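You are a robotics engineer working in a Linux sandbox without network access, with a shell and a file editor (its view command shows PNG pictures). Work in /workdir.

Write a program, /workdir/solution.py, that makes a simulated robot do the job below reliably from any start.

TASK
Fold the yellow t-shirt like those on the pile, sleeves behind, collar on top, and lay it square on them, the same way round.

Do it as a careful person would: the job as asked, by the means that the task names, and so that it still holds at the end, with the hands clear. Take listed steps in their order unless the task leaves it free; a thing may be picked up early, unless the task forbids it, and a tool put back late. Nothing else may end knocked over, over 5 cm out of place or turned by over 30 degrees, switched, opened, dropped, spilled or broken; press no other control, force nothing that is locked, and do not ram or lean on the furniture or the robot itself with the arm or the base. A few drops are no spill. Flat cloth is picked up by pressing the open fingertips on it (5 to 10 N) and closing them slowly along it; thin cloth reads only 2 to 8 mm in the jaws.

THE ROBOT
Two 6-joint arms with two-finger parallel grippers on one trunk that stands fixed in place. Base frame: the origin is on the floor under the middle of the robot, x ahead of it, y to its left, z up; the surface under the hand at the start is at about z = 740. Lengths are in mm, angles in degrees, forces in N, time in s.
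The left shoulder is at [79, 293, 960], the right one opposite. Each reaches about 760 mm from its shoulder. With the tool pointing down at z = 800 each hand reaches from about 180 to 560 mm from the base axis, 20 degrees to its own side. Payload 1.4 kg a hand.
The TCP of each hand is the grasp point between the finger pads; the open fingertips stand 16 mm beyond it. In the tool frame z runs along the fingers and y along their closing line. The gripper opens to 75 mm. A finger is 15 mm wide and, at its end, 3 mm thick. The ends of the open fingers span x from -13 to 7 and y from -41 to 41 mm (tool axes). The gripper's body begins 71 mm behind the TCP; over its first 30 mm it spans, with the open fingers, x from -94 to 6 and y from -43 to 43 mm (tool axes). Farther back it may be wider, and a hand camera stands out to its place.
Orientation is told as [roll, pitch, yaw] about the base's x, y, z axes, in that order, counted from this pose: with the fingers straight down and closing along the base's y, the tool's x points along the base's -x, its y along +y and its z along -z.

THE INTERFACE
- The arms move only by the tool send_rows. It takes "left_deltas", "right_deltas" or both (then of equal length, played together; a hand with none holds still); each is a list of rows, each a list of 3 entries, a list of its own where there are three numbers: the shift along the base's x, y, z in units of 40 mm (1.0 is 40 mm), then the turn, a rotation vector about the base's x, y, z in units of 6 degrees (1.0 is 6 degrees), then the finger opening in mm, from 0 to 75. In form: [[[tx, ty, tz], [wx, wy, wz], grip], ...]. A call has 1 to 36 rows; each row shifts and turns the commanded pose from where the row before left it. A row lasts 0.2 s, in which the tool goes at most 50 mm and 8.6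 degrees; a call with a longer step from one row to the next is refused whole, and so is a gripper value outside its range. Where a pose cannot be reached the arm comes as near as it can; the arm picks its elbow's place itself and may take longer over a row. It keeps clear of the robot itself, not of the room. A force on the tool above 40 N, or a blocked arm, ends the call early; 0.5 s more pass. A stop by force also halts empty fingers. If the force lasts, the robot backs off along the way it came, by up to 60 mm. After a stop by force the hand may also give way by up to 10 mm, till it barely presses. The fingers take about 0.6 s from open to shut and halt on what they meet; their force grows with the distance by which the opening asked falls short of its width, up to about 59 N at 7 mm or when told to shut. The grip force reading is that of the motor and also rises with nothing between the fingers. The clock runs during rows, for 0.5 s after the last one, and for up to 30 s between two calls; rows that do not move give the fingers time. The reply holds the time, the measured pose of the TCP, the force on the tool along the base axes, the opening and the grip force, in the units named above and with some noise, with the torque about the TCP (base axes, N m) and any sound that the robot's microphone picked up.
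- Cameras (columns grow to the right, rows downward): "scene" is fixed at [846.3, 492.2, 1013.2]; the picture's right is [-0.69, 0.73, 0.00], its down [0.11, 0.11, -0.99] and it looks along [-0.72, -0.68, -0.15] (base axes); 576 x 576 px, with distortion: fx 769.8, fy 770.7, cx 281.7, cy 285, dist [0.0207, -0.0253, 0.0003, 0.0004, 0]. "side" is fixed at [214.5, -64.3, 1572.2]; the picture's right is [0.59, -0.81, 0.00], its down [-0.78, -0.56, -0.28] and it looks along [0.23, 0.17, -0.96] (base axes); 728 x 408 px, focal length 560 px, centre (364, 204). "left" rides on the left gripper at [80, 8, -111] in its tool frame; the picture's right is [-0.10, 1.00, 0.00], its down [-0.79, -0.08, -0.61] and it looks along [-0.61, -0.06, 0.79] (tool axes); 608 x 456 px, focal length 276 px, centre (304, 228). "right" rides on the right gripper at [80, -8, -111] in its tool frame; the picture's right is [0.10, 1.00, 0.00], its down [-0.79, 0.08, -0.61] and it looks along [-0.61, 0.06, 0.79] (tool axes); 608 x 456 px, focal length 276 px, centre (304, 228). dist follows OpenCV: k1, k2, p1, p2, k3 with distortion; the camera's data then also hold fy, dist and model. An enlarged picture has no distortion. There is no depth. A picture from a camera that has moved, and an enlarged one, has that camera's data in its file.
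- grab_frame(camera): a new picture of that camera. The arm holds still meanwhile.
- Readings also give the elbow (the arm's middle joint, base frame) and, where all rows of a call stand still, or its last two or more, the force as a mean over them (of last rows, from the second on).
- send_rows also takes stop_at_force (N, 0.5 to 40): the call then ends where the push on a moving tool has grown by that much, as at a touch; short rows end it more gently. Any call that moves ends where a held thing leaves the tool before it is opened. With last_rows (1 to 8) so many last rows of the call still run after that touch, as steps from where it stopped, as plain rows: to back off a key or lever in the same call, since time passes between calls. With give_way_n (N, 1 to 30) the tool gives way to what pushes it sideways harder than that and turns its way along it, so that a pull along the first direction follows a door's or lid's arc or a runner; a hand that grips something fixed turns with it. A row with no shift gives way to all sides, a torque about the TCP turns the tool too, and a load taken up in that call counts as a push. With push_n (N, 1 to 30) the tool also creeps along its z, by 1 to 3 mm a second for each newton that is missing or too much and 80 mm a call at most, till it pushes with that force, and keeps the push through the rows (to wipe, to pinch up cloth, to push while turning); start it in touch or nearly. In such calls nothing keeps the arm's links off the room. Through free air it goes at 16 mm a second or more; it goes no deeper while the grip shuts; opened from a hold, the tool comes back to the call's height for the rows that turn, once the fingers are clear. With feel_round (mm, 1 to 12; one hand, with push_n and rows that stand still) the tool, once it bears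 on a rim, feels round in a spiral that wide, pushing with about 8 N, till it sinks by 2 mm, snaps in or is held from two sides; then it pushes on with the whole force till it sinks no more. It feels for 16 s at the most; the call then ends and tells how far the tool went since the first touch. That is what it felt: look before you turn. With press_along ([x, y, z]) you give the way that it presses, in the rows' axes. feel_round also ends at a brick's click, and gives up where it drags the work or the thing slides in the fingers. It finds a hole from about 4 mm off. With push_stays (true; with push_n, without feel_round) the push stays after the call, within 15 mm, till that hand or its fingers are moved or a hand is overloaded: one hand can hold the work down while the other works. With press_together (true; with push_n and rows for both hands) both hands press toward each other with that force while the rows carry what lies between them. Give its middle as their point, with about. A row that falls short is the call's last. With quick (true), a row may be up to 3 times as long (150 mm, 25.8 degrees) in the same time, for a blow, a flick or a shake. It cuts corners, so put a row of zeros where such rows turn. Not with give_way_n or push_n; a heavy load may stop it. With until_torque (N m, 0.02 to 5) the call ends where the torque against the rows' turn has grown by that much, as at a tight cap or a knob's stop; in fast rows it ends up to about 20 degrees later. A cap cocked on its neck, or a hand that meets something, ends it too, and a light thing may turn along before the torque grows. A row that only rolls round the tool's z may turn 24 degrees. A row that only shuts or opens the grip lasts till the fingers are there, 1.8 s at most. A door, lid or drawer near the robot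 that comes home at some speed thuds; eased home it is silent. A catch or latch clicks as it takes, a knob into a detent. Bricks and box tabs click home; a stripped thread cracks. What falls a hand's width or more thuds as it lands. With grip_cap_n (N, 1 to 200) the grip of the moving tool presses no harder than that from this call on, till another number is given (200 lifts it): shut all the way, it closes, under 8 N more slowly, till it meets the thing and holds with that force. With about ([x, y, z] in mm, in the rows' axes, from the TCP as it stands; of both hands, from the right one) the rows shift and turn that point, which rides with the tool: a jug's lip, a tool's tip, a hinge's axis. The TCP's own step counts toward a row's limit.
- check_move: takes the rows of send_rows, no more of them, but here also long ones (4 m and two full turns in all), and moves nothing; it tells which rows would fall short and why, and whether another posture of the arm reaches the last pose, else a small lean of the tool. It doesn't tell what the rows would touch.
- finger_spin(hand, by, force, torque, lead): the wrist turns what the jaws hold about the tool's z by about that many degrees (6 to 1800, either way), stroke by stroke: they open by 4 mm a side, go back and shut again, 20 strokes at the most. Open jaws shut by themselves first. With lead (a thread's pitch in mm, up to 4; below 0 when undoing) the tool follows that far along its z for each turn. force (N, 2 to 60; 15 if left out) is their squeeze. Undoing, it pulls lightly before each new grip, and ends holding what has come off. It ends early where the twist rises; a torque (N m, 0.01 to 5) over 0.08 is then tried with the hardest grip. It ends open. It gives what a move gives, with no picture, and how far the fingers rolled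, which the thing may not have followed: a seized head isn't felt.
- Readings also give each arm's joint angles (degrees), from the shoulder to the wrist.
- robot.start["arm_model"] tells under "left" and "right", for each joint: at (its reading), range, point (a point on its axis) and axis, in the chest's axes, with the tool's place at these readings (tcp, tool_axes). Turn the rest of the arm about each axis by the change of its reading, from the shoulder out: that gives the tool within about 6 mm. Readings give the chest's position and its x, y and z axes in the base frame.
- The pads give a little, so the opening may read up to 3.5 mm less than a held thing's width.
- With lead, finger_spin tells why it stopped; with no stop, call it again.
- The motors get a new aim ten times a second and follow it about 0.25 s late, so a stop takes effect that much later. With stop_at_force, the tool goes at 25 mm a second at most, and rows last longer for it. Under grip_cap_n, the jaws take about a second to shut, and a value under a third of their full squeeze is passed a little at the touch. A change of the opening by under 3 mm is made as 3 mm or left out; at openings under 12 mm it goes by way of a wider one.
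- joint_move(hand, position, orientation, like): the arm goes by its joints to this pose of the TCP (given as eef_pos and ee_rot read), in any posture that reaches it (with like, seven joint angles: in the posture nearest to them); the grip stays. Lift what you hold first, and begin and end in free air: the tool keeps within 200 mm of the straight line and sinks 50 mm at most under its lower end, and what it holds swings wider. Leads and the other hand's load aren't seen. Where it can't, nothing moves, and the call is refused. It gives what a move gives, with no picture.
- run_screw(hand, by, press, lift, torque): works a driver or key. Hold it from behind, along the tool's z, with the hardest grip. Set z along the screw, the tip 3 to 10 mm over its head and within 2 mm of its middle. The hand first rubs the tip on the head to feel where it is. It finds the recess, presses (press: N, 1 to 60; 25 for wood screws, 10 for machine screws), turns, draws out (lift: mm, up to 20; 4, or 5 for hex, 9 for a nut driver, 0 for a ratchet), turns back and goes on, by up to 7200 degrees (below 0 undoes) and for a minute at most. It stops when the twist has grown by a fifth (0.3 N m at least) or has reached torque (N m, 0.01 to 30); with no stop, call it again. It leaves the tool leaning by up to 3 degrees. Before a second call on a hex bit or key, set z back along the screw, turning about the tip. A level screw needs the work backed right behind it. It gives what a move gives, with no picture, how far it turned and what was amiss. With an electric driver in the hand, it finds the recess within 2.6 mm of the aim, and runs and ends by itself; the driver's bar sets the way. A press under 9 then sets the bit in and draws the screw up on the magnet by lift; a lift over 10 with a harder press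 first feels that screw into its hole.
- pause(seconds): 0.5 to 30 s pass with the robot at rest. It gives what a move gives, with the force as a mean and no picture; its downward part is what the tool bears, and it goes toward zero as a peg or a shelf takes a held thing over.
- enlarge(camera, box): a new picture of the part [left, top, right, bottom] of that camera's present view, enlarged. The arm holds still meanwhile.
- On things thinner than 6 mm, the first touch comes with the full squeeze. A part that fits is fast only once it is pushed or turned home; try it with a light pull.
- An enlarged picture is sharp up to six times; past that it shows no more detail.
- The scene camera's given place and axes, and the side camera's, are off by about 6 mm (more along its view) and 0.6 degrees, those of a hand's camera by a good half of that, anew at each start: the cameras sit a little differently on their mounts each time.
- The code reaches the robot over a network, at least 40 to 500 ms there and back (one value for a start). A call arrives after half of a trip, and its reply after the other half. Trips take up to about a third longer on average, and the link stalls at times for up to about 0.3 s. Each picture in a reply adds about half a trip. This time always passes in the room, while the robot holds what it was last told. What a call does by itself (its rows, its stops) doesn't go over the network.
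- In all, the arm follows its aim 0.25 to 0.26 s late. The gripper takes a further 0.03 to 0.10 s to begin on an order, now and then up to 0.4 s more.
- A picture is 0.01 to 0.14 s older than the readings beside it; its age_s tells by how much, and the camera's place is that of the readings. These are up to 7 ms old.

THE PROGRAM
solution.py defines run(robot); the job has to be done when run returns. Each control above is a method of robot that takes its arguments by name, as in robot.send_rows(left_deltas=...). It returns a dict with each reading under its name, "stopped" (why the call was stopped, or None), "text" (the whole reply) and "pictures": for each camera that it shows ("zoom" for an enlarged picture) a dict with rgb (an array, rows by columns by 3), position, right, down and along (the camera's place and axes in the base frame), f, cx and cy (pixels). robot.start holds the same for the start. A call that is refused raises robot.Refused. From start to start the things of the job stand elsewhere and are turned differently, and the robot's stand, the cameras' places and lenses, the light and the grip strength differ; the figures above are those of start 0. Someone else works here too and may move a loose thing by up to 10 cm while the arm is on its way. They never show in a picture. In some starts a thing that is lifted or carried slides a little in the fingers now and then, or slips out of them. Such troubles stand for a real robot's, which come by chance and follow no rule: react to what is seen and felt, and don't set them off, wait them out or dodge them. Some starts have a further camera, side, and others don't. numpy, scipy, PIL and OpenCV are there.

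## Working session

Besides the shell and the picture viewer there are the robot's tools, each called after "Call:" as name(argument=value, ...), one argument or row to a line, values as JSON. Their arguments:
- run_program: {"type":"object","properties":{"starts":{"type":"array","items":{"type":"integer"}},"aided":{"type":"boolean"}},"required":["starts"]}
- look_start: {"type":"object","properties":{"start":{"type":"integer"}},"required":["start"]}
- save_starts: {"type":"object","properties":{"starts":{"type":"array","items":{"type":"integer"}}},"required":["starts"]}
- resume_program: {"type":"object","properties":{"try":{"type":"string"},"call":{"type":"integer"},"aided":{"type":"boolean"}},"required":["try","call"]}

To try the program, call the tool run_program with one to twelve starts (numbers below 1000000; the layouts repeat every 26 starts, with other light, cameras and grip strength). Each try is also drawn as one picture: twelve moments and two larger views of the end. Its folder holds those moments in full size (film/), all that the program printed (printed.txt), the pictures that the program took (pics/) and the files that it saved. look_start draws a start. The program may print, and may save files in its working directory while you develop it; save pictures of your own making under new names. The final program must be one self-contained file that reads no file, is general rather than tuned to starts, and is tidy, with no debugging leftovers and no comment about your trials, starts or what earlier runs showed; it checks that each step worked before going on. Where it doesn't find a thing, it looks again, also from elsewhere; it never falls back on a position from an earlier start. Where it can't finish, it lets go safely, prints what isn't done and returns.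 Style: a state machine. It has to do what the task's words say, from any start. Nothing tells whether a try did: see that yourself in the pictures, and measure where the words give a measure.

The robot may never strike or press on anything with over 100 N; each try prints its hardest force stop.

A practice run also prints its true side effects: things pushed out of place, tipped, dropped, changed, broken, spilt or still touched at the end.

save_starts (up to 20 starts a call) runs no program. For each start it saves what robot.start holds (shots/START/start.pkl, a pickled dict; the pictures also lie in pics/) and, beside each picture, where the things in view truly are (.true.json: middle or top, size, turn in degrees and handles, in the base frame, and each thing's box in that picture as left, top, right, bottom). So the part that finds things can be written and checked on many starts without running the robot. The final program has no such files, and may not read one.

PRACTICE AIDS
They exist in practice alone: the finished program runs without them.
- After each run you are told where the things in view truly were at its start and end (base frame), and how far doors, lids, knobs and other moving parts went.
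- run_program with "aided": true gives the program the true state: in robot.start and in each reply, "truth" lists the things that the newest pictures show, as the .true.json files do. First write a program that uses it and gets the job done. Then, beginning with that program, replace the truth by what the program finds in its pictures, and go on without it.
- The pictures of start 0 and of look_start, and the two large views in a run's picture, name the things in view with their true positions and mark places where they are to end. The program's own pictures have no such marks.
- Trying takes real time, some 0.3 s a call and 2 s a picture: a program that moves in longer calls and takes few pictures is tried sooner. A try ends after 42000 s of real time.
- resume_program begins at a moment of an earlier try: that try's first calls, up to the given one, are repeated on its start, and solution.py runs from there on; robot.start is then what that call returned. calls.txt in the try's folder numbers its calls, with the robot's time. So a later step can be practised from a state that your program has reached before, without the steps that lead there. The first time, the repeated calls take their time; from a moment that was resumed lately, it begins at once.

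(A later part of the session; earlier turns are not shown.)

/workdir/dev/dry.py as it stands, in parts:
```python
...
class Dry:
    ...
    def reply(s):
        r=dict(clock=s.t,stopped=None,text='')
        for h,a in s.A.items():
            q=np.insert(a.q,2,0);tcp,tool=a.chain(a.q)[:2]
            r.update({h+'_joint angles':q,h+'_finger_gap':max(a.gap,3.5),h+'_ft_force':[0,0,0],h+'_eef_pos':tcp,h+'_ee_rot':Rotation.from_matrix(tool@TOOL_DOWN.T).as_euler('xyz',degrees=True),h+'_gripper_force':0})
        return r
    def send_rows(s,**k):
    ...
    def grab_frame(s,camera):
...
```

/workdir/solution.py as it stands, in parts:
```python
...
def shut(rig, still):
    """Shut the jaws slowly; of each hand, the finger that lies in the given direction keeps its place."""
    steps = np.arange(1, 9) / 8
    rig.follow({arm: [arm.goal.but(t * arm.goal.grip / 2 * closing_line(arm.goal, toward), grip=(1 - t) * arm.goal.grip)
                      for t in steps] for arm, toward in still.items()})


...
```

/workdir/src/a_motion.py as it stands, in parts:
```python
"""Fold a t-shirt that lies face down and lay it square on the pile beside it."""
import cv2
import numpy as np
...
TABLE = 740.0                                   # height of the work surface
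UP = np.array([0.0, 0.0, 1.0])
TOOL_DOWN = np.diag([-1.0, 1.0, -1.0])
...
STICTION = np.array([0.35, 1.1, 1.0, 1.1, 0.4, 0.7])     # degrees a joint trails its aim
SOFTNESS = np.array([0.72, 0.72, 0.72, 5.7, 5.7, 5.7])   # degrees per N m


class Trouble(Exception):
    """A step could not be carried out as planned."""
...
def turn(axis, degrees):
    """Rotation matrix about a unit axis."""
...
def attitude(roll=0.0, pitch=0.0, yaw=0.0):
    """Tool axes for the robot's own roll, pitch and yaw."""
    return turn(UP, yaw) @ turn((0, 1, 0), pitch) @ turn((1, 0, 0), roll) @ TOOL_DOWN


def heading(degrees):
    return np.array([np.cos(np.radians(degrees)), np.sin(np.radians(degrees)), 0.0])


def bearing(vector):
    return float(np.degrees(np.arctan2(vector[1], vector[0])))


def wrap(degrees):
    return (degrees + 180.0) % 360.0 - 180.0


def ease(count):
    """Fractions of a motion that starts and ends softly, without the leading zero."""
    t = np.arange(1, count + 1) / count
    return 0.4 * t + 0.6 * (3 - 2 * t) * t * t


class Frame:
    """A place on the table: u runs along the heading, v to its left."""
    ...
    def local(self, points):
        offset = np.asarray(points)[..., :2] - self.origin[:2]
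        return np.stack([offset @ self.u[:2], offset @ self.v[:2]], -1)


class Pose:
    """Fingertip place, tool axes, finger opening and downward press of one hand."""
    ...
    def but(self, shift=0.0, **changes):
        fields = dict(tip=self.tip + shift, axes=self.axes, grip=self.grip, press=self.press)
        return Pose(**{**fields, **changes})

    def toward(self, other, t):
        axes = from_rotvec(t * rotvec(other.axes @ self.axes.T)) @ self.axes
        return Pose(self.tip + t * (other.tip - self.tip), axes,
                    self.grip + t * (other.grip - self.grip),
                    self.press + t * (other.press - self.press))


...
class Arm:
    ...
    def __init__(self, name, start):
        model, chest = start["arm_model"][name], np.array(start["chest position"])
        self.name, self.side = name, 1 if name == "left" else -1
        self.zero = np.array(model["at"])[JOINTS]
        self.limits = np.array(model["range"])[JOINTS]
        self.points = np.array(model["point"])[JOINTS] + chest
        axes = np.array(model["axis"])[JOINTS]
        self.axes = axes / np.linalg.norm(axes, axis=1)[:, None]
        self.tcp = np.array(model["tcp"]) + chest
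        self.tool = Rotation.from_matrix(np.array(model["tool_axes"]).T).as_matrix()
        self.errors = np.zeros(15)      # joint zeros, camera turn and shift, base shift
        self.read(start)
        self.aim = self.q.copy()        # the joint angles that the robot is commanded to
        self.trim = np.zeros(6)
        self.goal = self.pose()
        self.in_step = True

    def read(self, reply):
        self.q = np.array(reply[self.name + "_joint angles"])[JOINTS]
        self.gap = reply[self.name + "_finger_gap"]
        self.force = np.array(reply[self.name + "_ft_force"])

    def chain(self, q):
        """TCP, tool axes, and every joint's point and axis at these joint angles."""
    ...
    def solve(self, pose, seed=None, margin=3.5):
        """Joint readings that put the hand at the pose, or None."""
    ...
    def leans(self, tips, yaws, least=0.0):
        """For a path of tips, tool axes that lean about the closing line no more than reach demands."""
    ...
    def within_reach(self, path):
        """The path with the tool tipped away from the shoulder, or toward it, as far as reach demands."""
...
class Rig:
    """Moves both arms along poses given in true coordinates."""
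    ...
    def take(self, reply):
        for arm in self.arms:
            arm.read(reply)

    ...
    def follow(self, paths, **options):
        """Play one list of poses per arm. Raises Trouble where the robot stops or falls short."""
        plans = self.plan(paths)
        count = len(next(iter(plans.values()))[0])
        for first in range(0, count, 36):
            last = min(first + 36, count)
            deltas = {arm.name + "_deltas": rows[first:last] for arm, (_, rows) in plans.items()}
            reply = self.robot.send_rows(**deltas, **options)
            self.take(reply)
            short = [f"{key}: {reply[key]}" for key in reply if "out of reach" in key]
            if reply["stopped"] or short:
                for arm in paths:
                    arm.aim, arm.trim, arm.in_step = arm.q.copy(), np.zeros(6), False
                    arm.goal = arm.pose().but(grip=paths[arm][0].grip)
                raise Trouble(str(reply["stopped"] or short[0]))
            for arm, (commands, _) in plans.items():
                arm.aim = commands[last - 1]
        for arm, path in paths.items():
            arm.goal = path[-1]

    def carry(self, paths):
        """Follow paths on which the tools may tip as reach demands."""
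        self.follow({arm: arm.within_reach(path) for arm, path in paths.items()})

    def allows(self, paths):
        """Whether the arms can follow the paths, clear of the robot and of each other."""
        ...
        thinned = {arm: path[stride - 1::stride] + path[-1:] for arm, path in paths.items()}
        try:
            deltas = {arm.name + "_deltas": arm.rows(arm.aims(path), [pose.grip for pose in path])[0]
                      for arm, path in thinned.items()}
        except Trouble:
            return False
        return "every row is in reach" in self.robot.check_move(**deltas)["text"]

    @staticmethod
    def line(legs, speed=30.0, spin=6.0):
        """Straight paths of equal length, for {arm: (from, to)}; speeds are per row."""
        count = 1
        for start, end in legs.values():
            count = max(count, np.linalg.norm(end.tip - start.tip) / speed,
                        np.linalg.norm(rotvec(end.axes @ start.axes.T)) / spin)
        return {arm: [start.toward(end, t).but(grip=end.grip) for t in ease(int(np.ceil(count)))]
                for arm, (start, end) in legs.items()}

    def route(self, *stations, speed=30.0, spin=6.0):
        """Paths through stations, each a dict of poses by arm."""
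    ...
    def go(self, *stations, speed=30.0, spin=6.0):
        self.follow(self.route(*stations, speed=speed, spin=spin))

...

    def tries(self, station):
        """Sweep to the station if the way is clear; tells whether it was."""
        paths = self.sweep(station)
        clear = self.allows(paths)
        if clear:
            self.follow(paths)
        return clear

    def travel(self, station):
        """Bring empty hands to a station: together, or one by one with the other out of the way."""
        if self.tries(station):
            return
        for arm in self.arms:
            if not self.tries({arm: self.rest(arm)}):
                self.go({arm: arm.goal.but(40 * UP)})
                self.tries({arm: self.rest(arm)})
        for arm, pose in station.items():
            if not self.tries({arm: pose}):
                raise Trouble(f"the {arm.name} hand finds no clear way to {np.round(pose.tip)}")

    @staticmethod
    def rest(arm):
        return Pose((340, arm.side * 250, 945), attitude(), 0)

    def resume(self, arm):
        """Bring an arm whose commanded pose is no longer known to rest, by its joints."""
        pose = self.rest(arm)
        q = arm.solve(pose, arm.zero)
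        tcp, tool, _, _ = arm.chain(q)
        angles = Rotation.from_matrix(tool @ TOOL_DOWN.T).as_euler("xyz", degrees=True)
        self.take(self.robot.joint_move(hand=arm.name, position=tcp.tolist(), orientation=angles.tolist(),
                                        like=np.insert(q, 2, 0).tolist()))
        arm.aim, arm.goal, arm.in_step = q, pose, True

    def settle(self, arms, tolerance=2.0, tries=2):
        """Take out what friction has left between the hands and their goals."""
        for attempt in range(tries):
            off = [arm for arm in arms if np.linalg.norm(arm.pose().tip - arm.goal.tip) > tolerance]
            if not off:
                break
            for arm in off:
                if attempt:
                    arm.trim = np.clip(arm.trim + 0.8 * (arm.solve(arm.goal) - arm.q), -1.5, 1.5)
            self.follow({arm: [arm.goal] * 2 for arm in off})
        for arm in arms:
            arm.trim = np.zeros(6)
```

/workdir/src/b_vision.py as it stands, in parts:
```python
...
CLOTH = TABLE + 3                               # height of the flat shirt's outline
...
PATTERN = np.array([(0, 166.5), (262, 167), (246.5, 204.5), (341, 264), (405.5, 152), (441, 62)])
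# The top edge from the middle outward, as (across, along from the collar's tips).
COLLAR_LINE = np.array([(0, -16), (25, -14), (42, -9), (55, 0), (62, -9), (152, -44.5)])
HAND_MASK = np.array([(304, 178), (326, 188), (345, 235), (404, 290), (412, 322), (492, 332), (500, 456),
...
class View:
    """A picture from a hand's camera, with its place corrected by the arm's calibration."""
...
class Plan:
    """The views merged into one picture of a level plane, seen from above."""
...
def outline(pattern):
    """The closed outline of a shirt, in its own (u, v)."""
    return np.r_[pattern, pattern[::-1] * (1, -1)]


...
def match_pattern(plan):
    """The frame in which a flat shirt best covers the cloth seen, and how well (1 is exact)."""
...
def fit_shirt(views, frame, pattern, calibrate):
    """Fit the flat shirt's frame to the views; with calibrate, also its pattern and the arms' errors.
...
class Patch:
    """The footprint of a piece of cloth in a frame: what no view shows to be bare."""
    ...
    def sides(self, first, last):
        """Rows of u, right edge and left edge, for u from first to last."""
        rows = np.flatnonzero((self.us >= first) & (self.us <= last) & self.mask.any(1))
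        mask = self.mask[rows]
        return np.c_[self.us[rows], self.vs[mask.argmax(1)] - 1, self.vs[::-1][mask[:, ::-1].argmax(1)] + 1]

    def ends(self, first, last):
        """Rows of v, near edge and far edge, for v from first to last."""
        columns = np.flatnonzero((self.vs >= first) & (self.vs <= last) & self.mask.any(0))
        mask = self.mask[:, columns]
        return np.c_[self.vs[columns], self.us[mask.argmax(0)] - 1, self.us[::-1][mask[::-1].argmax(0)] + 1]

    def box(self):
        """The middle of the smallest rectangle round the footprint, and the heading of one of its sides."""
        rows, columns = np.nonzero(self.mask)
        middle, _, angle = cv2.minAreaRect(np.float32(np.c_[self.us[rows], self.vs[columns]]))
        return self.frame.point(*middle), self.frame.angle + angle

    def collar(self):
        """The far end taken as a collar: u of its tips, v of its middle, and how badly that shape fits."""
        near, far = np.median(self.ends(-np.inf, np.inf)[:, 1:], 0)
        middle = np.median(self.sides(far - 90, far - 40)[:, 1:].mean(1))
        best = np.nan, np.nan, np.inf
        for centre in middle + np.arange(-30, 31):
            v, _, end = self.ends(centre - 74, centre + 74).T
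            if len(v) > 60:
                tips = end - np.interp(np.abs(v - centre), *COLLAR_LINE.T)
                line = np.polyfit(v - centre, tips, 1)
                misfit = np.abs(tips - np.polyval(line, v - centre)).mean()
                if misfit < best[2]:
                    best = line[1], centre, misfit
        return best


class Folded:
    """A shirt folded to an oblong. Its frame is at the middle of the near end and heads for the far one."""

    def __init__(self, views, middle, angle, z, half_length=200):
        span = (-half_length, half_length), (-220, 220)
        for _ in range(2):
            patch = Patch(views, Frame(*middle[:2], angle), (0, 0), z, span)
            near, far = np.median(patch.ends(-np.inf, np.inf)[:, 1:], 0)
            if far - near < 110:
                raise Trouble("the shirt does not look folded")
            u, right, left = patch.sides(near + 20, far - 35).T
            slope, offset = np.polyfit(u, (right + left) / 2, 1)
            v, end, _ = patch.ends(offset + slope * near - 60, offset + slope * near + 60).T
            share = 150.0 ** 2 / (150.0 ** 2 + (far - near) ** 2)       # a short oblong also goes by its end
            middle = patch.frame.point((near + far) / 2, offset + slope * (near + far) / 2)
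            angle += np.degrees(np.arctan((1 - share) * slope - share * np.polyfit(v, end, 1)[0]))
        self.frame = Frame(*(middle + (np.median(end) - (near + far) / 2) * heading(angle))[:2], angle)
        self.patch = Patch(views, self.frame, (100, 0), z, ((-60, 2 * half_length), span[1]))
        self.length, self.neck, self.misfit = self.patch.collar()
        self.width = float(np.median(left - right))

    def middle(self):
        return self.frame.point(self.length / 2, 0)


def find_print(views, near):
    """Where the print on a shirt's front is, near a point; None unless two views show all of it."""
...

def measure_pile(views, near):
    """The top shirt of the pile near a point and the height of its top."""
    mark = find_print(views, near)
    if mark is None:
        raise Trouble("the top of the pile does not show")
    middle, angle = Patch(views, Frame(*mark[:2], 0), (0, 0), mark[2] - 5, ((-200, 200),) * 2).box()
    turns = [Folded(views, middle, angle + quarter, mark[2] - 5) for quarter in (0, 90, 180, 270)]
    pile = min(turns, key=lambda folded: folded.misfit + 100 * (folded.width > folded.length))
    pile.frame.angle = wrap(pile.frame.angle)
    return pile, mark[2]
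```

```bash
cd /workdir; cp -r src dev/src_old2; python3 - <<'E'
import re
p='src/b_vision.py'; s=open(p).read()
s=s.replace("COLLAR_LINE = np.array([(0, -16), (25, -14), (42, -9), (55, 0), (62, -9), (152, -44.5)])","COLLAR_LINE = np.array([(0, -12), (25, -10), (38, -5), (51, 0), (62, -7), (152, -43)])")
old=s[s.index("    def collar(self):"):s.index("class Folded:")]
new='''    def collar(self):
        """The far end taken as a collar: u of its tips, v of its middle, and its likeness.

        The likeness is by how much a collar fits the end better than a straight edge does."""
        def misfit(v, end):
            line = np.polyfit(v, end, 1)
            return np.abs(end - np.polyval(line, v)).mean(), line[1]
        far = np.median(self.ends(-np.inf, np.inf)[:, 2])
        middle = np.median(self.sides(far - 90, far - 40)[:, 1:].mean(1))
        fits = []
        for centre in middle + np.arange(-25, 26):
            v, _, end = self.ends(centre - 74, centre + 74).T
            if len(v) > 60:
                miss, tips = misfit(v - centre, end - np.interp(np.abs(v - centre), *COLLAR_LINE.T))
                fits.append((miss, tips, centre, misfit(v - centre, end)[0] - miss))
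        return min(fits)[1:] if fits else (far, middle, -np.inf)


'''
s=s.replace(old,new)
s=s.replace("self.length, self.neck, self.misfit = self.patch.collar()","self.length, self.neck, self.likeness = self.patch.collar()")
s=s.replace('''        self.frame = Frame(*(middle + (np.median(end) - (near + far) / 2) * heading(angle))[:2], angle)''','''        self.frame = Frame(*(middle + (np.median(end) - (near + far) / 2) * heading(angle))[:2], wrap(angle))''')
old=s[s.index("def measure_pile"):]
new='''def measure_folded(views, near, z, expected=None):
    """The folded shirt near a point. Its collar tells its heading; one that is expected is favoured."""
    middle, angle = Patch(views, Frame(*near[:2], 0), (0, 0), z, ((-200, 200),) * 2).box()
    turns = [Folded(views, middle, angle + quarter, z) for quarter in (0, 90, 180, 270)]
    doubts = [0 if expected is None else abs(wrap(folded.frame.angle - expected)) / 30 for folded in turns]
    return turns[np.argmax([folded.likeness + (folded.length - folded.width) / 30 for folded in turns] - np.array(doubts))]
'''
s=s.replace(old,new)
open(p,'w').write(s)

p='src/a_motion.py'; s=open(p).read()
s=s.replace('''SOFTNESS = np.array([0.72, 0.72, 0.72, 5.7, 5.7, 5.7])   # degrees per N m
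''','''SOFTNESS = np.array([0.72, 0.72, 0.72, 5.7, 5.7, 5.7])   # degrees per N m
CAMERA = np.array([83.0, 0.0, -127.0])          # a hand's camera from the fingertips, tool axes
''')
s=s.replace('''        self.goal = self.pose()
        self.in_step = True
''','''        self.goal = self.pose()
''')
s=s.replace('''        self.force = np.array(reply[self.name + "_ft_force"])
''','''
    def holds(self):
        """Whether there is cloth between the jaws."""
        return self.goal.grip == 0 and 0.6 < self.gap < 25
''')
s=s.replace("arm.aim, arm.trim, arm.in_step = arm.q.copy(), np.zeros(6), False","arm.aim, arm.trim = arm.q.copy(), np.zeros(6)")
s=s.replace("arm.aim, arm.goal, arm.in_step = q, pose, True","arm.aim, arm.goal = q, pose")
old=s[s.index("    def tries(self, station):"):s.index("    @staticmethod\n    def rest(arm)")]
new='''    def tries(self, station):
        """Move to the station if there is a clear way; tells whether there was."""
        for way in (self.sweep, self.route):
            paths = way(station)
            if self.allows(paths):
                self.follow(paths)
                return True
        return False

    def travel(self, station):
        """Bring empty hands to a station: together, or one by one with the other out of the way."""
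        if self.tries(station):
            return
        for arm in self.arms:
            if not arm.holds() and not self.tries({arm: self.rest(arm)}):
                self.carry(self.route({arm: arm.goal.but(40 * UP)}))
                self.tries({arm: self.rest(arm)})
        for arm, pose in station.items():
            if not self.tries({arm: pose}):
                raise Trouble(f"the {arm.name} hand finds no clear way to {np.round(pose.tip)}")

'''
s=s.replace(old,new)
old=s[s.index("    def resume(self, arm):"):s.index("    def settle(")]
new='''    def withdraw(self):
        """From any state: open the jaws, lift the hands and bring the arms to rest by their joints."""
        for arm in self.arms:
            lift = np.clip(TABLE + 150 - arm.pose().tip[2], 0, 120)
            rows = [[[0, 0, share * lift / 40], [0, 0, 0], 30] for share in (0, 0.1, 0.2, 0.2, 0.25, 0.25)]
            self.take(self.robot.send_rows(**{arm.name + "_deltas": rows}))
        for arm in self.arms:
            pose = self.rest(arm)
            q = arm.solve(pose, arm.zero)
            tcp, tool, _, _ = arm.chain(q)
            angles = Rotation.from_matrix(tool @ TOOL_DOWN.T).as_euler("xyz", degrees=True)
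            self.take(self.robot.joint_move(hand=arm.name, position=tcp.tolist(), orientation=angles.tolist(),
                                            like=np.insert(q, 2, 0).tolist()))
            arm.aim, arm.goal = q, pose.but(grip=30)

'''
s=s.replace(old,new)
open(p,'w').write(s)
E
cat > src/c_skills.py <<'E'


# ---------------------------------------------------------------- looking

def shoot(rig, arm):
    return View(rig, arm, rig.robot.grab_frame(camera=arm.name)["pictures"][arm.name])


def look(rig, *stations):
    views = []
    for station in stations:
        rig.travel(station)
        views += [shoot(rig, arm) for arm in station]
    return views


def mirrored(rig, tip, yaw=0.0, pitch=0.0, middle=0.0):
    """A pose for the left hand and its mirror image for the right, fingers shut."""
    return {arm: Pose((tip[0], middle + arm.side * tip[1], tip[2]), attitude(0, pitch, arm.side * yaw), 0)
            for arm in rig.arms}


def vantage(arm, target, yaw, distance):
    """A pose whose camera has the target in the part of its picture that the fingers leave free."""
    across = heading(bearing(target - arm.points[0]) + 90)
    for lean in sorted(range(-20, 55, 5), key=abs):
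        axes = turn(across, -lean) @ attitude(0, 0, yaw)
        camera = target - distance * (turn(axes[:, 1], -20) @ axes[:, 2])
        pose = Pose(camera - axes @ CAMERA, axes, 0)
        if arm.solve(pose, arm.zero, margin=6) is not None:
            return pose
    raise Trouble(f"the {arm.name} camera cannot be brought over {np.round(target)}")


def look_across(rig, middle):
    """Views of cloth in front of the robot, by both hands from its two sides."""
    x, y = np.clip(middle[:2], (340, -60), (445, 60))
    return look(rig, *[mirrored(rig, (x + step, 115, 935), -90, -18, y) for step in (-35, 35)])


def look_round(rig, arm, middle):
    """Views of a folded shirt by one hand, from above its two sides."""
    out = bearing(middle - arm.points[0])
    first = 1 if wrap(bearing(-arm.goal.axes[:, 0]) - out) > 0 else -1
    stations = [{arm: vantage(arm, middle + step * heading(out), out + 80 * side, 330)}
                for side, step in ((first, -35), (first, 35), (-first, 35), (-first, -35))]
    other = rig.other(arm)
    if np.linalg.norm(other.goal.tip - rig.rest(other).tip) > 20:
        rig.travel({other: rig.rest(other), **stations[0]})
    return look(rig, *stations)


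# ---------------------------------------------------------------- handling cloth

FRONT = 204.0                                   # a low camera nearer than this meets the robot's mount
HOLDS = np.array([(45, 125), (45, -125), (365, 135), (365, -135)])      # places to press on a flat shirt
HEM_CORNER, SLEEVE_END = (4, 171), (301, 239)   # where a flat shirt's side is pinched
FOLD = dict(slack=22, lead=0.15, rise=0.8, lift=8, hem_roll=45, hem_end=8, hem_wipe=0,
            sleeve_roll=0, sleeve_end=(16, 24), sleeve_wipe=35)
COLLAR = dict(wide=70, round=25, end=26, roll=15, wipe=25, spare=0)
TWIRL = dict(force=3.0, lag=0.06, play=4.0, back=0)
DRAG = dict(lean=45, under=20, high=95, drop=15, low=16, beyond=18, at=0.47, early=0.45)


def touch(rig, poses, force):
    """Set the fingertips down on the poses from above and press with the force."""
    rig.go({arm: pose.but(22 * UP) for arm, pose in poses.items()})
    rig.settle(poses)
    rig.follow({arm: [pose.but(height * UP) for height in (18, 13, 9, 5, 2)]
                + [pose.but(press=share * force) for share in (0.2, 0.5, 0.8, 1)] for arm, pose in poses.items()})
    for _ in range(4):
        rise = {arm: arm.pose().tip[2] - arm.goal.tip[2] for arm in poses}
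        off = [arm for arm in poses if abs(rise[arm]) > 1.5]
        if not off:
            return
        rig.follow({arm: [arm.goal.but(rise[arm] * UP)] for arm in off})


def press_along(rig, paths, force):
    """From above the paths' beginnings: press on the cloth, move it along them and lift off."""
    touch(rig, {arm: path[0] for arm, path in paths.items()}, force)
    rig.follow({arm: [pose.but((arm.goal.tip[2] - path[0].tip[2]) * UP, press=force) for pose in path[1:]]
                for arm, path in paths.items()})
    rig.carry({arm: [arm.goal.but(height * UP, press=0) for height in (0, 8, 25, 55)] for arm in paths})


def hold_pairs(start, end):
    """Pairs of holds for sliding a flat shirt, those first that pull the cloth rather than push it."""
    grid = np.stack(np.meshgrid(np.arange(10, 440, 20.0), np.arange(-250, 251, 20.0)), -1).reshape(-1, 2)
    cloth = grid[[cv2.pointPolygonTest(np.float32(outline(PATTERN)), point, False) > 0 for point in grid.tolist()]]
    drag = start.local(end.point(*cloth.T)) - cloth
    drag /= np.linalg.norm(drag, axis=1)[:, None] + 1e-6
    centre = cloth.mean(0)
    load = np.r_[drag.mean(0), ((cloth - centre) * drag[:, ::-1]).mean(0) @ (1, -1)]

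    def pushing(pair):
        a, b = pair - centre
        forces = np.linalg.lstsq([[1, 0, 1, 0], [0, 1, 0, 1], [-a[1], a[0], -b[1], b[0]]], load, rcond=None)[0]
        apart = (a - b) / np.linalg.norm(a - b)
        return min(sum(1.3 * np.linalg.norm(force) - force @ arm / np.linalg.norm(arm)
                       for force, arm in ((forces[:2] + t * apart, a), (forces[2:] - t * apart, b)))
                   for t in np.linspace(-0.5, 1, 16))
    return sorted(HOLDS[[(0, 1), (2, 3), (2, 1), (0, 3), (2, 0), (1, 3)]], key=pushing)


def slide(rig, start, end, pairs):
    """Slide the shirt from one frame to another, each hand pressing on it, with the first pair in reach."""
    count = int(np.linalg.norm(start.point(*HOLDS.T) - end.point(*HOLDS.T), axis=1).max() / 12) + 2
    frames = [Frame(*(start.origin + t * (end.origin - start.origin))[:2], start.angle + t * wrap(end.angle - start.angle))
              for t in np.r_[0, ease(count)]]

    def path(arm, hold, other, yaw, lean):
        taut = 3 * (hold - other) / np.linalg.norm(hold - other)
        tips = [frame.point(*(hold + taut * min(1, k / 3)), CLOTH) for k, frame in enumerate(frames)]
        if hold[0] < PATTERN[1, 0]:
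            axes = [attitude(0, -lean, -arm.side * yaw)] * len(tips)
        else:
            axes = arm.leans([tip + 60 * UP for tip in tips], bearing(tips[-1] - arm.points[0]))
        return [Pose(tip, tool, 0) for tip, tool in zip(tips, axes)]

    for left, right in pairs:
        for posture in ((80, 30), (80, 40), (0, -8), (45, 0)):
            try:
                paths = {rig.left: path(rig.left, left, right, *posture), rig.right: path(rig.right, right, left, *posture)}
            except Trouble:
                continue
            above = {arm: poses[0].but(60 * UP) for arm, poses in paths.items()}
            if rig.allows({arm: [above[arm]] + [pose.but(-5 * UP, press=4) for pose in poses] + [poses[-1].but(50 * UP)]
                           for arm, poses in paths.items()}) and rig.tries(above):
                press_along(rig, paths, 4)
                return
    raise Trouble("the hands do not reach the shirt")


def shove(rig, arm, start, end, spin, z):
    """Move a folded shirt's middle from start to end and turn it, under the two open fingertips."""
    first, last = (bearing(point - arm.points[0]) for point in (start, end))
    count = int(max(abs(spin) / 6, np.linalg.norm(end - start) / 12)) + 2
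    turned = spin * (1 + TWIRL["lag"]) + np.clip(spin, -TWIRL["play"], TWIRL["play"])
    back = np.clip(spin / 6, -TWIRL["back"], TWIRL["back"])
    shares = np.r_[0, ease(count)]
    yaw = (first + last - turned - back) / 2 if abs(spin) > 30 else last - turned
    yaws = np.r_[yaw + shares * (turned + back), yaw + turned + back * (1 - ease(3))]
    tips = [np.r_[(start + t * (end - start))[:2], z] for t in np.r_[shares, 1, 1, 1]]
    path = [Pose(tip, tool, 75) for tip, tool in zip(tips, arm.leans(tips, yaws))]
    rig.travel({arm: arm.within_reach([path[0].but(70 * UP)])[0]})
    press_along(rig, {arm: path}, TWIRL["force"])


def closing_line(pose, toward):
    """The direction along the jaws' closing line that points most nearly the given way."""
    return pose.axes[:, 1] * np.sign(pose.axes[:, 1] @ toward)


def astride(arm, edge, inward, opening=33):
    """Open jaws across a flat edge: one finger bears on the table just outside it, the other on the cloth."""
    tip = edge + heading(inward) * opening / 2
    axes = arm.leans([tip - 8 * UP, tip + 30 * UP] * 2, wrap(2 * (inward - 90)) / 2, -6)[1]
    return Pose(tip, turn(heading(inward + 90), -2.5) @ axes, opening)


def pinch(rig, grips):
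    """Pinch up cloth, for {arm: (pose, inward)}: the inner finger stays and the outer one closes on it."""
    for attempt in range(3):
        touch(rig, {arm: pose.but(9 * attempt * heading(inward)) for arm, (pose, inward) in grips.items()}, 6)
        rig.follow({arm: [arm.goal.but(t * pose.grip / 2 * closing_line(pose, heading(inward)), grip=(1 - t) * pose.grip)
                          for t in np.arange(1, 9) / 8] for arm, (pose, inward) in grips.items()})
        grips = {arm: grip for arm, grip in grips.items() if not arm.holds()}
        if not grips:
            return
        rig.follow({arm: [arm.goal.but(height * UP, grip=pose.grip, press=0) for height in (3, 6, 15, 22)]
                    for arm, (pose, _) in grips.items()})
    raise Trouble("the fingers do not get hold of the cloth")


def letting_go(pose, toward, wipe):
    """Open the jaws in a direction, wipe the pinched curl flat that way, and draw the hand back."""
    line = closing_line(pose, toward)
    path = [pose.but(k / 2 * line * (1, 1, 0) + abs(k / 2 * line[2]) * UP, grip=k, press=0) for k in (12, 18, 24)]
    level = line * (1, 1, 0) / np.linalg.norm(line[:2])
    path += [path[-1].but(t * wipe * level) for t in (0.2, 0.4, 0.6, 0.8, 1.0)]
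    return path + [path[-1].but(k * (0.6 * UP - 0.5 * pose.axes[:, 2])) for k in (10, 28, 50)]


def carry_over(rig, paths, toward, wipes):
    """Carry pinched cloth along the paths and let go. If a hand loses it, the other lays it back."""
    try:
        rig.follow(paths)
    except Trouble:
        holding = [arm for arm in paths if arm.holds()]
        if holding:
            reached = min(np.argmin([np.linalg.norm(pose.tip - arm.goal.tip) for pose in paths[arm]]) for arm in holding)
            rig.follow({arm: [pose.but(8 * UP) for pose in path[reached::-1]] for arm, path in paths.items()})
            rig.carry({arm: letting_go(arm.goal, -toward, 20) for arm in paths})
        raise
    rig.carry({arm: letting_go(arm.goal, toward, wipes[arm]) for arm in paths})


def take_side(rig, arm, frame, side, edge, pattern):
    """Pinch the shirt's side at edge, a (u, distance from the middle). Gives the frame as this hand finds it.

    With a pattern, the shirt is flat here and the hand's camera checks its place from close by."""
    point = frame.point(edge[0], side * edge[1], CLOTH)
    for inward in frame.angle - side * np.array([59, 52, 44, 34, 24]):
        pose = astride(arm, point, inward)
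        if (pose.tip + pose.axes @ CAMERA)[0] > FRONT:
            break
    above = arm.within_reach([pose.but(55 * UP, grip=0)])[0]
    other = rig.other(arm)
    rig.travel({arm: above} if other.holds() else {arm: above, other: Pose((400, other.side * 330, 900), attitude(), 0)})
    shift = np.zeros(3)
    if pattern is not None:
        found, _, share = fit_shirt([shoot(rig, arm)], frame, pattern, False)
        if share < 0.08:
            raise Trouble("the shirt is no longer where it was")
        shift = found.point(edge[0], side * edge[1], CLOTH) - point
    pinch(rig, {arm: (pose.but(shift), inward)})
    return Frame(*(frame.origin + shift)[:2], frame.angle)


def flap_path(arm, frame, side, line, yaw, rolls, height):
    """The arc on which a hand lays the cloth that it holds over a line, given as a distance from the middle."""
    u, v = frame.local(arm.goal.tip) * (1, side)
    flap, shares = max(v - line, 15), ease(16)
    along, up = np.cos(np.pi * shares), np.sin(np.pi * shares)
    across = v + flap * (along - 1 - FOLD["lead"] * up) + FOLD["slack"] * shares
    heights = arm.goal.tip[2] + (FOLD["rise"] * flap + FOLD["lift"]) * up + height * shares
    tips = [frame.point(u, side * offset, z) for offset, z in zip(across, heights)]
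    first = bearing(turn(frame.u, -side * rolls[0]) @ arm.goal.axes[:, 1]) - 90
    axes = arm.leans(tips, first + shares * wrap(frame.angle - side * yaw - first))
    return arm.within_reach([Pose(tip, turn(frame.u, side * np.interp(t, (0, 1), rolls)) @ tool, 0)
                             for t, tip, tool in zip(shares, tips, axes)])


def fold_side(rig, frame, side, hem, sleeve, lines, layer, pattern=None):
    """Fold one side in, by its hem, its sleeve or both; lines are the fold's distances from the middle there."""
    across, beside = (rig.right, rig.left) if side > 0 else (rig.left, rig.right)
    paths = {}
    if hem is not None:
        found = take_side(rig, across, frame, side, hem, pattern)
        rig.go({across: across.goal.but(3 * UP, press=0, axes=turn(frame.u, side * 25) @ across.goal.axes)})
        paths[across] = flap_path(across, found, side, lines[0], 10, (25, FOLD["hem_roll"]), FOLD["hem_end"] - 3)
    if sleeve is not None:
        found = take_side(rig, beside, frame, side, sleeve, pattern)
        paths[beside] = flap_path(beside, found, side, lines[1], 30, (0, FOLD["sleeve_roll"]), FOLD["sleeve_end"][layer])
    carry_over(rig, paths, -side * frame.v, {across: FOLD["hem_wipe"], beside: FOLD["sleeve_wipe"]})


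def fold_collar(rig, strip, length):
    """Take the strip by its shoulders and lay them toward the hem, so that it ends as long as asked."""
    frame, grips, paths = strip.frame, {}, {}
    for arm in rig.arms:
        v = strip.neck / 2 + arm.side * COLLAR["wide"]
        edge = frame.point(np.median(strip.patch.ends(v - 7, v + 7)[:, 2]), v, CLOTH)
        inward = frame.angle - arm.side * 135
        grips[arm] = astride(arm, edge - 5 * heading(inward), inward), inward
    rig.travel({arm: arm.within_reach([pose.but(45 * UP)])[0] for arm, (pose, _) in grips.items()})
    pinch(rig, grips)
    foot = strip.length - 13 - 2 * length + COLLAR["spare"]     # where the falling leg of the path meets the table
    for roll in range(COLLAR["roll"], -1, -5):
        for arm in rig.arms:
            (first, v), paths[arm] = frame.local(arm.goal.tip), []
            last = Pose(0, turn(frame.v, -roll) @ attitude(0, -27, frame.angle - arm.side * 80), 0)
            half = (first - foot) / 2
            for t in ease(22):
                u = first + t * (foot + COLLAR["end"] - first)
                height = np.hypot(half, COLLAR["round"]) - np.hypot(u - foot - half, COLLAR["round"])
                tip = frame.point(u, v + arm.side * min(8 * t, 2), arm.goal.tip[2] + height)
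                paths[arm].append(Pose(tip, arm.goal.toward(last, t).axes, 0))
            paths[arm] = arm.within_reach(paths[arm])
        if rig.allows({arm: path + letting_go(path[-1], -frame.u, COLLAR["wipe"]) for arm, path in paths.items()}):
            break
    carry_over(rig, paths, -frame.u, dict.fromkeys(rig.arms, COLLAR["wipe"]))


def scoop(rig, arm, edge, inward):
    """Slip one finger under the edge of a folded shirt and shut the jaws on all its layers."""
    way, opening = heading(inward), 55
    out = bearing(edge - arm.points[0])
    tilt = turn(heading(inward + 90), -DRAG["lean"])
    for pitch in range(0, 50, 10):
        axes = tilt @ attitude(0, -pitch, out + wrap(2 * (inward - 90 - out)) / 2)
        pose = Pose(edge - 12 * way + 2 * UP + tilt @ way * opening / 2, axes, opening)
        if all(arm.solve(pose.but(shift), arm.zero) is not None for shift in (70 * UP, 35 * way - 8 * UP)):
            break
    rig.travel({arm: pose.but(70 * UP)})
    touch(rig, {arm: pose}, 2)
    clear = arm.pose().tip[2] + 2.5 - arm.goal.tip[2]
    rig.follow({arm: [arm.goal.but(clear * UP, press=0)] * 2})
    rig.go({arm: arm.goal.but((12 + DRAG["under"]) * way + 2.5 * UP)}, speed=6)
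    rig.follow({arm: [arm.goal.but(t * 0.05 * way, grip=(1 - t) * opening) for t in np.arange(1, 7) / 6]})
    if not arm.holds() or arm.gap < 4.5:
        raise Trouble("the jaws do not hold all layers of the shirt")


def draw_onto(rig, arm, package, pile, top):
    """Take the folded shirt by the side next to the pile, draw it up over the pile and lay it down."""
    side, along = arm.side, DRAG["at"] * package.length
    edge = np.median(package.patch.sides(along - 15, along + 15)[:, 2 if side > 0 else 1])
    scoop(rig, arm, package.frame.point(along, edge), package.frame.angle - side * 90)
    start, spin = arm.goal, wrap(pile.frame.angle - package.frame.angle)
    along += (pile.length - package.length) / 2
    end = side * (package.width / 2 - DRAG["under"] + DRAG["beyond"])

    def station(tip, share):
        return {arm: Pose(tip, turn(UP, share * spin) @ start.axes, 0)}
    over = pile.frame.point(along, -side * pile.width / 2, top + DRAG["high"])
    lifted = np.r_[(start.tip + DRAG["early"] * (over - start.tip))[:2], over[2] - 15]
    rig.carry(rig.route(station(lifted, 0.5), station(over, 1),
                        station(pile.frame.point(along, -side * 10, over[2] - DRAG["drop"]), 1),
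                        station(pile.frame.point(along, end, top + DRAG["low"]), 1), speed=16))
    away, upper = side * pile.frame.v, closing_line(arm.goal, UP)
    path = [arm.goal.but(k / 2 * upper[2] * UP, grip=k) for k in (14, 22, 30)]
    path += [path[-1].but(k * (away + 0.15 * UP)) for k in (8, 18, 30, 45)]
    rig.carry({arm: path + [path[-1].but(k * UP) for k in (15, 40)]})
E
cat > src/d_job.py <<'E'


# ---------------------------------------------------------------- the job

PACKAGE = TABLE + 12                            # height of a folded shirt's outline
TWIRL_REACH = 440.0                             # an upright hand turns freely within this radius
STAGE = 285.0                                   # the folded shirt waits this far beside the pile
MOST_VISITS, MOST_TROUBLES = 8, 3               # of one state
SIDES = dict(hem=5, sleeve=9, follow=0.5, draw=45)


class Job:
    """The state machine. Each state looks or acts and returns the next one; None ends the job."""

    def __init__(self, robot):
        self.rig = Rig(robot)
        self.visits, self.troubles = Counter(), Counter()
        self.frame = self.pattern = None        # the shirt while it lies open
        self.pile = self.top = self.arm = None  # the pile, its height and the arm next to it
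        self.sides = []                         # the sides that are still to be folded in
        self.strip = self.package = None        # the shirt with its sides in, and fully folded
        self.middle = self.angle = None         # where the folded shirt is expected
        self.views = []
        self.undone = "the shirt is not folded"

    def run(self):
        state = self.find_shirt
        while state is not None:
            name = state.__name__
            self.visits[name] += 1
            try:
                if self.visits[name] > MOST_VISITS:
                    raise Trouble("it does not get better")
                state = state()
            except (Trouble, self.rig.robot.Refused) as trouble:
                print(f"Trouble in {name}: {trouble}")
                self.troubles[name] += 1
                self.rig.withdraw()
                state = self.second_look(state) if self.troubles[name] < MOST_TROUBLES else None
        print(f"Not done: {self.undone}." if self.undone else "The shirt lies folded on the pile.")

    def second_look(self, state):
        """The state to go on with after trouble: the one that looks at what the troubled one works on."""
        return {self.centre_shirt: self.check_flat, self.fold_side: self.check_side, self.draw_in: self.check_strip,
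                self.fold_collar: self.check_strip, self.line_up: self.check_package,
                self.lay_on: self.check_package}.get(state, state)

    def find_shirt(self):
        """Find the open shirt, and calibrate the arms and their cameras on its outline."""
        rig, wider = self.rig, 35 * self.troubles["find_shirt"]
        self.views = look(rig, *[mirrored(rig, (x, y + wider, z), yaw, pitch) for x, y, z, yaw, pitch in (
            (330, 165, 975, 0, 0), (400, 210, 955, -75, 0), (500, 170, 915, -30, -10),
            (330, 150, 885, 30, 0), (270, 150, 865, 0, 0))])
        frame, likeness = match_pattern(Plan(self.views))
        if likeness < 0.55:
            raise Trouble("no open shirt is in sight")
        self.frame, self.pattern, share = fit_shirt(self.views, frame, PATTERN, True)
        for arm in rig.arms:
            arm.goal = arm.pose().but(grip=0)
        if share < 0.6:
            raise Trouble("the shirt's outline does not show")
        return self.find_pile if self.pile is None else self.centre_shirt

    def find_pile(self):
        """Find the pile in the views so far, or else by looking outward on both sides."""
        near = None if self.troubles["find_pile"] else find_pile(self.views)
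        if near is None:
            self.views = look(self.rig, *[mirrored(self.rig, (x, y, 1000), yaw) for x, y, yaw in (
                (380, 250, 15), (330, 380, 20), (300, 440, 55), (420, 360, 40))])
            near = find_pile(self.views)
        if near is None:
            raise Trouble("no pile is in sight")
        self.arm = self.rig.left if near[1] > 0 else self.rig.right
        self.measure_pile(near)
        self.sides = [self.arm.side, -self.arm.side]
        return self.centre_shirt

    def measure_pile(self, near):
        views = look_round(self.rig, self.arm, np.r_[near[:2], TABLE + 62])
        mark = find_print(views, np.r_[near[:2], TABLE + 62])
        if mark is None:
            raise Trouble("the top of the pile does not show")
        pile = measure_folded(views, mark, mark[2] - 5)
        if pile.likeness < 0:
            raise Trouble("the collar on the pile does not show")
        self.pile, self.top = pile, mark[2]

    def centre_shirt(self):
        """Slide the shirt to where both hands reach its sides, with its sleeve clear of the pile."""
        side = self.arm.side
        crowded = abs(self.pile.middle()[1]) < 350
        wanted = Frame(286, -8 * side, -7 * side) if crowded else Frame(280, -12 * side, 0)
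        along, across = np.abs(wanted.local(self.frame.origin))
        if along < 16 and across < 28 and abs(wrap(self.frame.angle - wanted.angle)) < 6 or self.visits["centre_shirt"] > 3:
            return self.fold_side
        slide(self.rig, self.frame, wanted, hold_pairs(self.frame, wanted))
        self.frame = wanted
        return self.check_flat

    def check_flat(self):
        views = look_across(self.rig, self.frame.point(220, 0))
        self.frame, _, share = fit_shirt(views, match_pattern(Plan(views))[0], self.pattern, False)
        return self.centre_shirt if share > 0.5 else self.find_shirt

    def fold_lines(self, side):
        """The fold's distances from the middle at the hem and at the sleeve, for the width of the pile."""
        half = np.full(2, self.pile.width / 2)
        if side != self.arm.side:
            patch = Patch(self.views, self.frame, (200, 0))
            folded = [np.median(np.abs(patch.sides(*zone)[:, 1 if side > 0 else 2])) for zone in ((15, 90), (290, 370))]
            half -= SIDES["follow"] * np.clip(folded - half, -20, 20)
        return half + (SIDES["hem"], SIDES["sleeve"])

    def fold_side(self):
        side = self.sides[0]
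        fold_side(self.rig, self.frame, side, HEM_CORNER, SLEEVE_END, self.fold_lines(side), 2 - len(self.sides), self.pattern)
        return self.check_side

    def check_side(self):
        """Look at the side in hand: fold it again if it is flat, tuck in what sticks out, or go on."""
        side, layer = self.sides[0], 2 - len(self.sides)
        self.views = look_across(self.rig, self.frame.point(220, 0))
        frame, _, share = fit_shirt(self.views, self.frame, self.pattern, False)
        if share > 0.3:
            self.frame = frame
        elif layer == 0:
            return self.find_shirt
        u, right, left = Patch(self.views, self.frame, (200, 0)).sides(8, 420).T
        out = left if side > 0 else -right
        if out[u < 60].max(initial=0) > PATTERN[0, 1] - 12 and out.max() > PATTERN[3, 1] - 25:
            return self.fold_side
        loose = []
        for zone in (u < 150, u > 200):
            farthest = out[zone].max(initial=0)
            places = u[zone & (out > farthest - 8)]
            loose.append((places[len(places) // 4], farthest + 3) if farthest > self.pile.width / 2 + 32 else None)
        if any(loose) and self.visits["tuck", side] < 2:
            self.visits["tuck", side] += 1
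            fold_side(self.rig, self.frame, side, *loose, self.fold_lines(side), 1)
            return self.check_side
        self.sides.pop(0)
        if self.sides:
            return self.fold_side
        self.strip = Folded(self.views, self.frame.point(220, 0), self.frame.angle, CLOTH, 300)
        return self.draw_in

    def draw_in(self):
        """Draw the strip nearer, so that the hands reach its shoulders."""
        frame = self.strip.frame
        wanted = Frame(280 - SIDES["draw"], np.clip(frame.origin[1], -15, 15), np.clip(frame.angle, -4, 4))
        slide(self.rig, frame, wanted, [np.array([(60, 60), (60, -60)])])
        self.frame = wanted
        return self.check_strip

    def check_strip(self):
        self.views = look_across(self.rig, self.frame.point(220, 0))
        self.strip = Folded(self.views, self.frame.point(220, 0), self.frame.angle, CLOTH, 300)
        self.frame = self.strip.frame
        if self.strip.length < 1.5 * self.pile.length:
            self.middle, self.angle = self.strip.middle(), self.frame.angle + 180
            return self.check_package
        return self.fold_collar

    def fold_collar(self):
        fold_collar(self.rig, self.strip, self.pile.length + 3)
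        self.middle, self.angle = self.frame.point(self.pile.length / 2 - 15, 0), self.frame.angle + 180
        return self.check_package

    def check_package(self):
        """Measure the folded shirt, which has to show its front."""
        middle = np.r_[self.middle[:2], PACKAGE + 12]
        views = look_round(self.rig, self.arm, middle)
        if find_print(views, middle) is None:
            if self.package is None:
                return self.check_strip
            raise Trouble("the front of the folded shirt does not show")
        self.package = measure_folded(views, middle, PACKAGE, self.angle)
        self.middle, self.angle = self.package.middle(), self.package.frame.angle
        self.undone = "the folded shirt is not on the pile"
        return self.line_up

    def stage(self):
        """The place beside the pile from which the folded shirt is drawn onto it."""
        place = self.pile.frame.point(self.pile.length / 2, -self.arm.side * STAGE)
        return place + max(295 - place[0], 0) * self.pile.frame.u

    def line_up(self):
        """Turn the folded shirt the same way round as the pile and bring it beside it."""
        arm, place = self.arm, self.stage()
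        spin = wrap(self.pile.frame.angle - self.angle)
        along, across = np.abs(self.pile.frame.local(place) - self.pile.frame.local(self.middle))
        patience = 1 + 0.5 * max(self.visits["line_up"] - 3, 0)
        if abs(spin) < 6 * patience and along < 18 * patience and across < 28 * patience:
            return self.check_pile
        if abs(spin) > 30:
            offset = (place - arm.points[0]) * (1, 1, 0)
            place = place - offset * max(1 - TWIRL_REACH / np.linalg.norm(offset), 0)
            swing = bearing(offset) - bearing(self.middle - arm.points[0])
            spin = swing + wrap(spin - swing)
        shove(self.rig, arm, self.middle, place, spin, TABLE + 8)
        self.middle, self.angle = place, self.pile.frame.angle
        return self.check_package

    def check_pile(self):
        """Make sure that the pile is still where it was."""
        before = self.pile
        self.measure_pile(before.middle())
        moved = np.linalg.norm(self.pile.middle() - before.middle()) > 12 or abs(self.pile.frame.angle - before.frame.angle) > 5
        return self.check_package if moved else self.lay_on

    def lay_on(self):
        draw_onto(self.rig, self.arm, self.package, self.pile, self.top)
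        self.undone = "the folded shirt does not lie square on the pile"
        return self.inspect

    def inspect(self):
        """Compare the outline of pile and shirt with that of the pile, and push the shirt square if need be."""
        pile, middle = self.pile, np.r_[self.pile.middle()[:2], self.top + 22]
        views = look_round(self.rig, self.arm, middle)
        patch = Patch(views, pile.frame, (110, 0), self.top + 8, ((-120, 340), (-220, 220)))
        right, left = np.median(patch.sides(20, pile.length - 45)[:, 1:], 0) * (-1, 1) - pile.width / 2
        near, far = -np.median(patch.ends(-60, 60)[:, 1]), patch.collar()[0] - pile.length
        self.overhang = np.array([near, far, right, left])
        offset = np.maximum([far, left], 0) - np.maximum([near, right], 0)
        if np.abs(offset).max() > 12 and self.visits["inspect"] < 3:
            shift = 0.8 * (offset[0] * pile.frame.u + offset[1] * pile.frame.v)
            shove(self.rig, self.arm, middle + shift, middle, 0, self.top + 8)
            return self.inspect
        if self.overhang.max() < 25:
            self.undone = None
        return self.finish

    def finish(self):
        self.rig.travel({arm: self.rig.rest(arm) for arm in self.rig.arms})


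def run(robot):
    Job(robot).run()
E
sed -i 's/^import cv2$/from collections import Counter\n\nimport cv2/' src/a_motion.py; head -12 src/a_motion.py; df -h /workdir | tail -1; du -sh runs
```

```text
"""Fold a t-shirt that lies face down and lay it square on the pile beside it."""
from collections import Counter

import cv2
import numpy as np
from scipy.optimize import least_squares
from scipy.spatial.transform import Rotation

TABLE = 740.0                                   # height of the work surface
UP = np.array([0.0, 0.0, 1.0])
TOOL_DOWN = np.diag([-1.0, 1.0, -1.0])
TIP = np.array([-3.0, 0.0, 16.0])               # between the fingertips, tool axes
/dev/vda        252G  4.2G   77G   6% /
1.9G	runs
```

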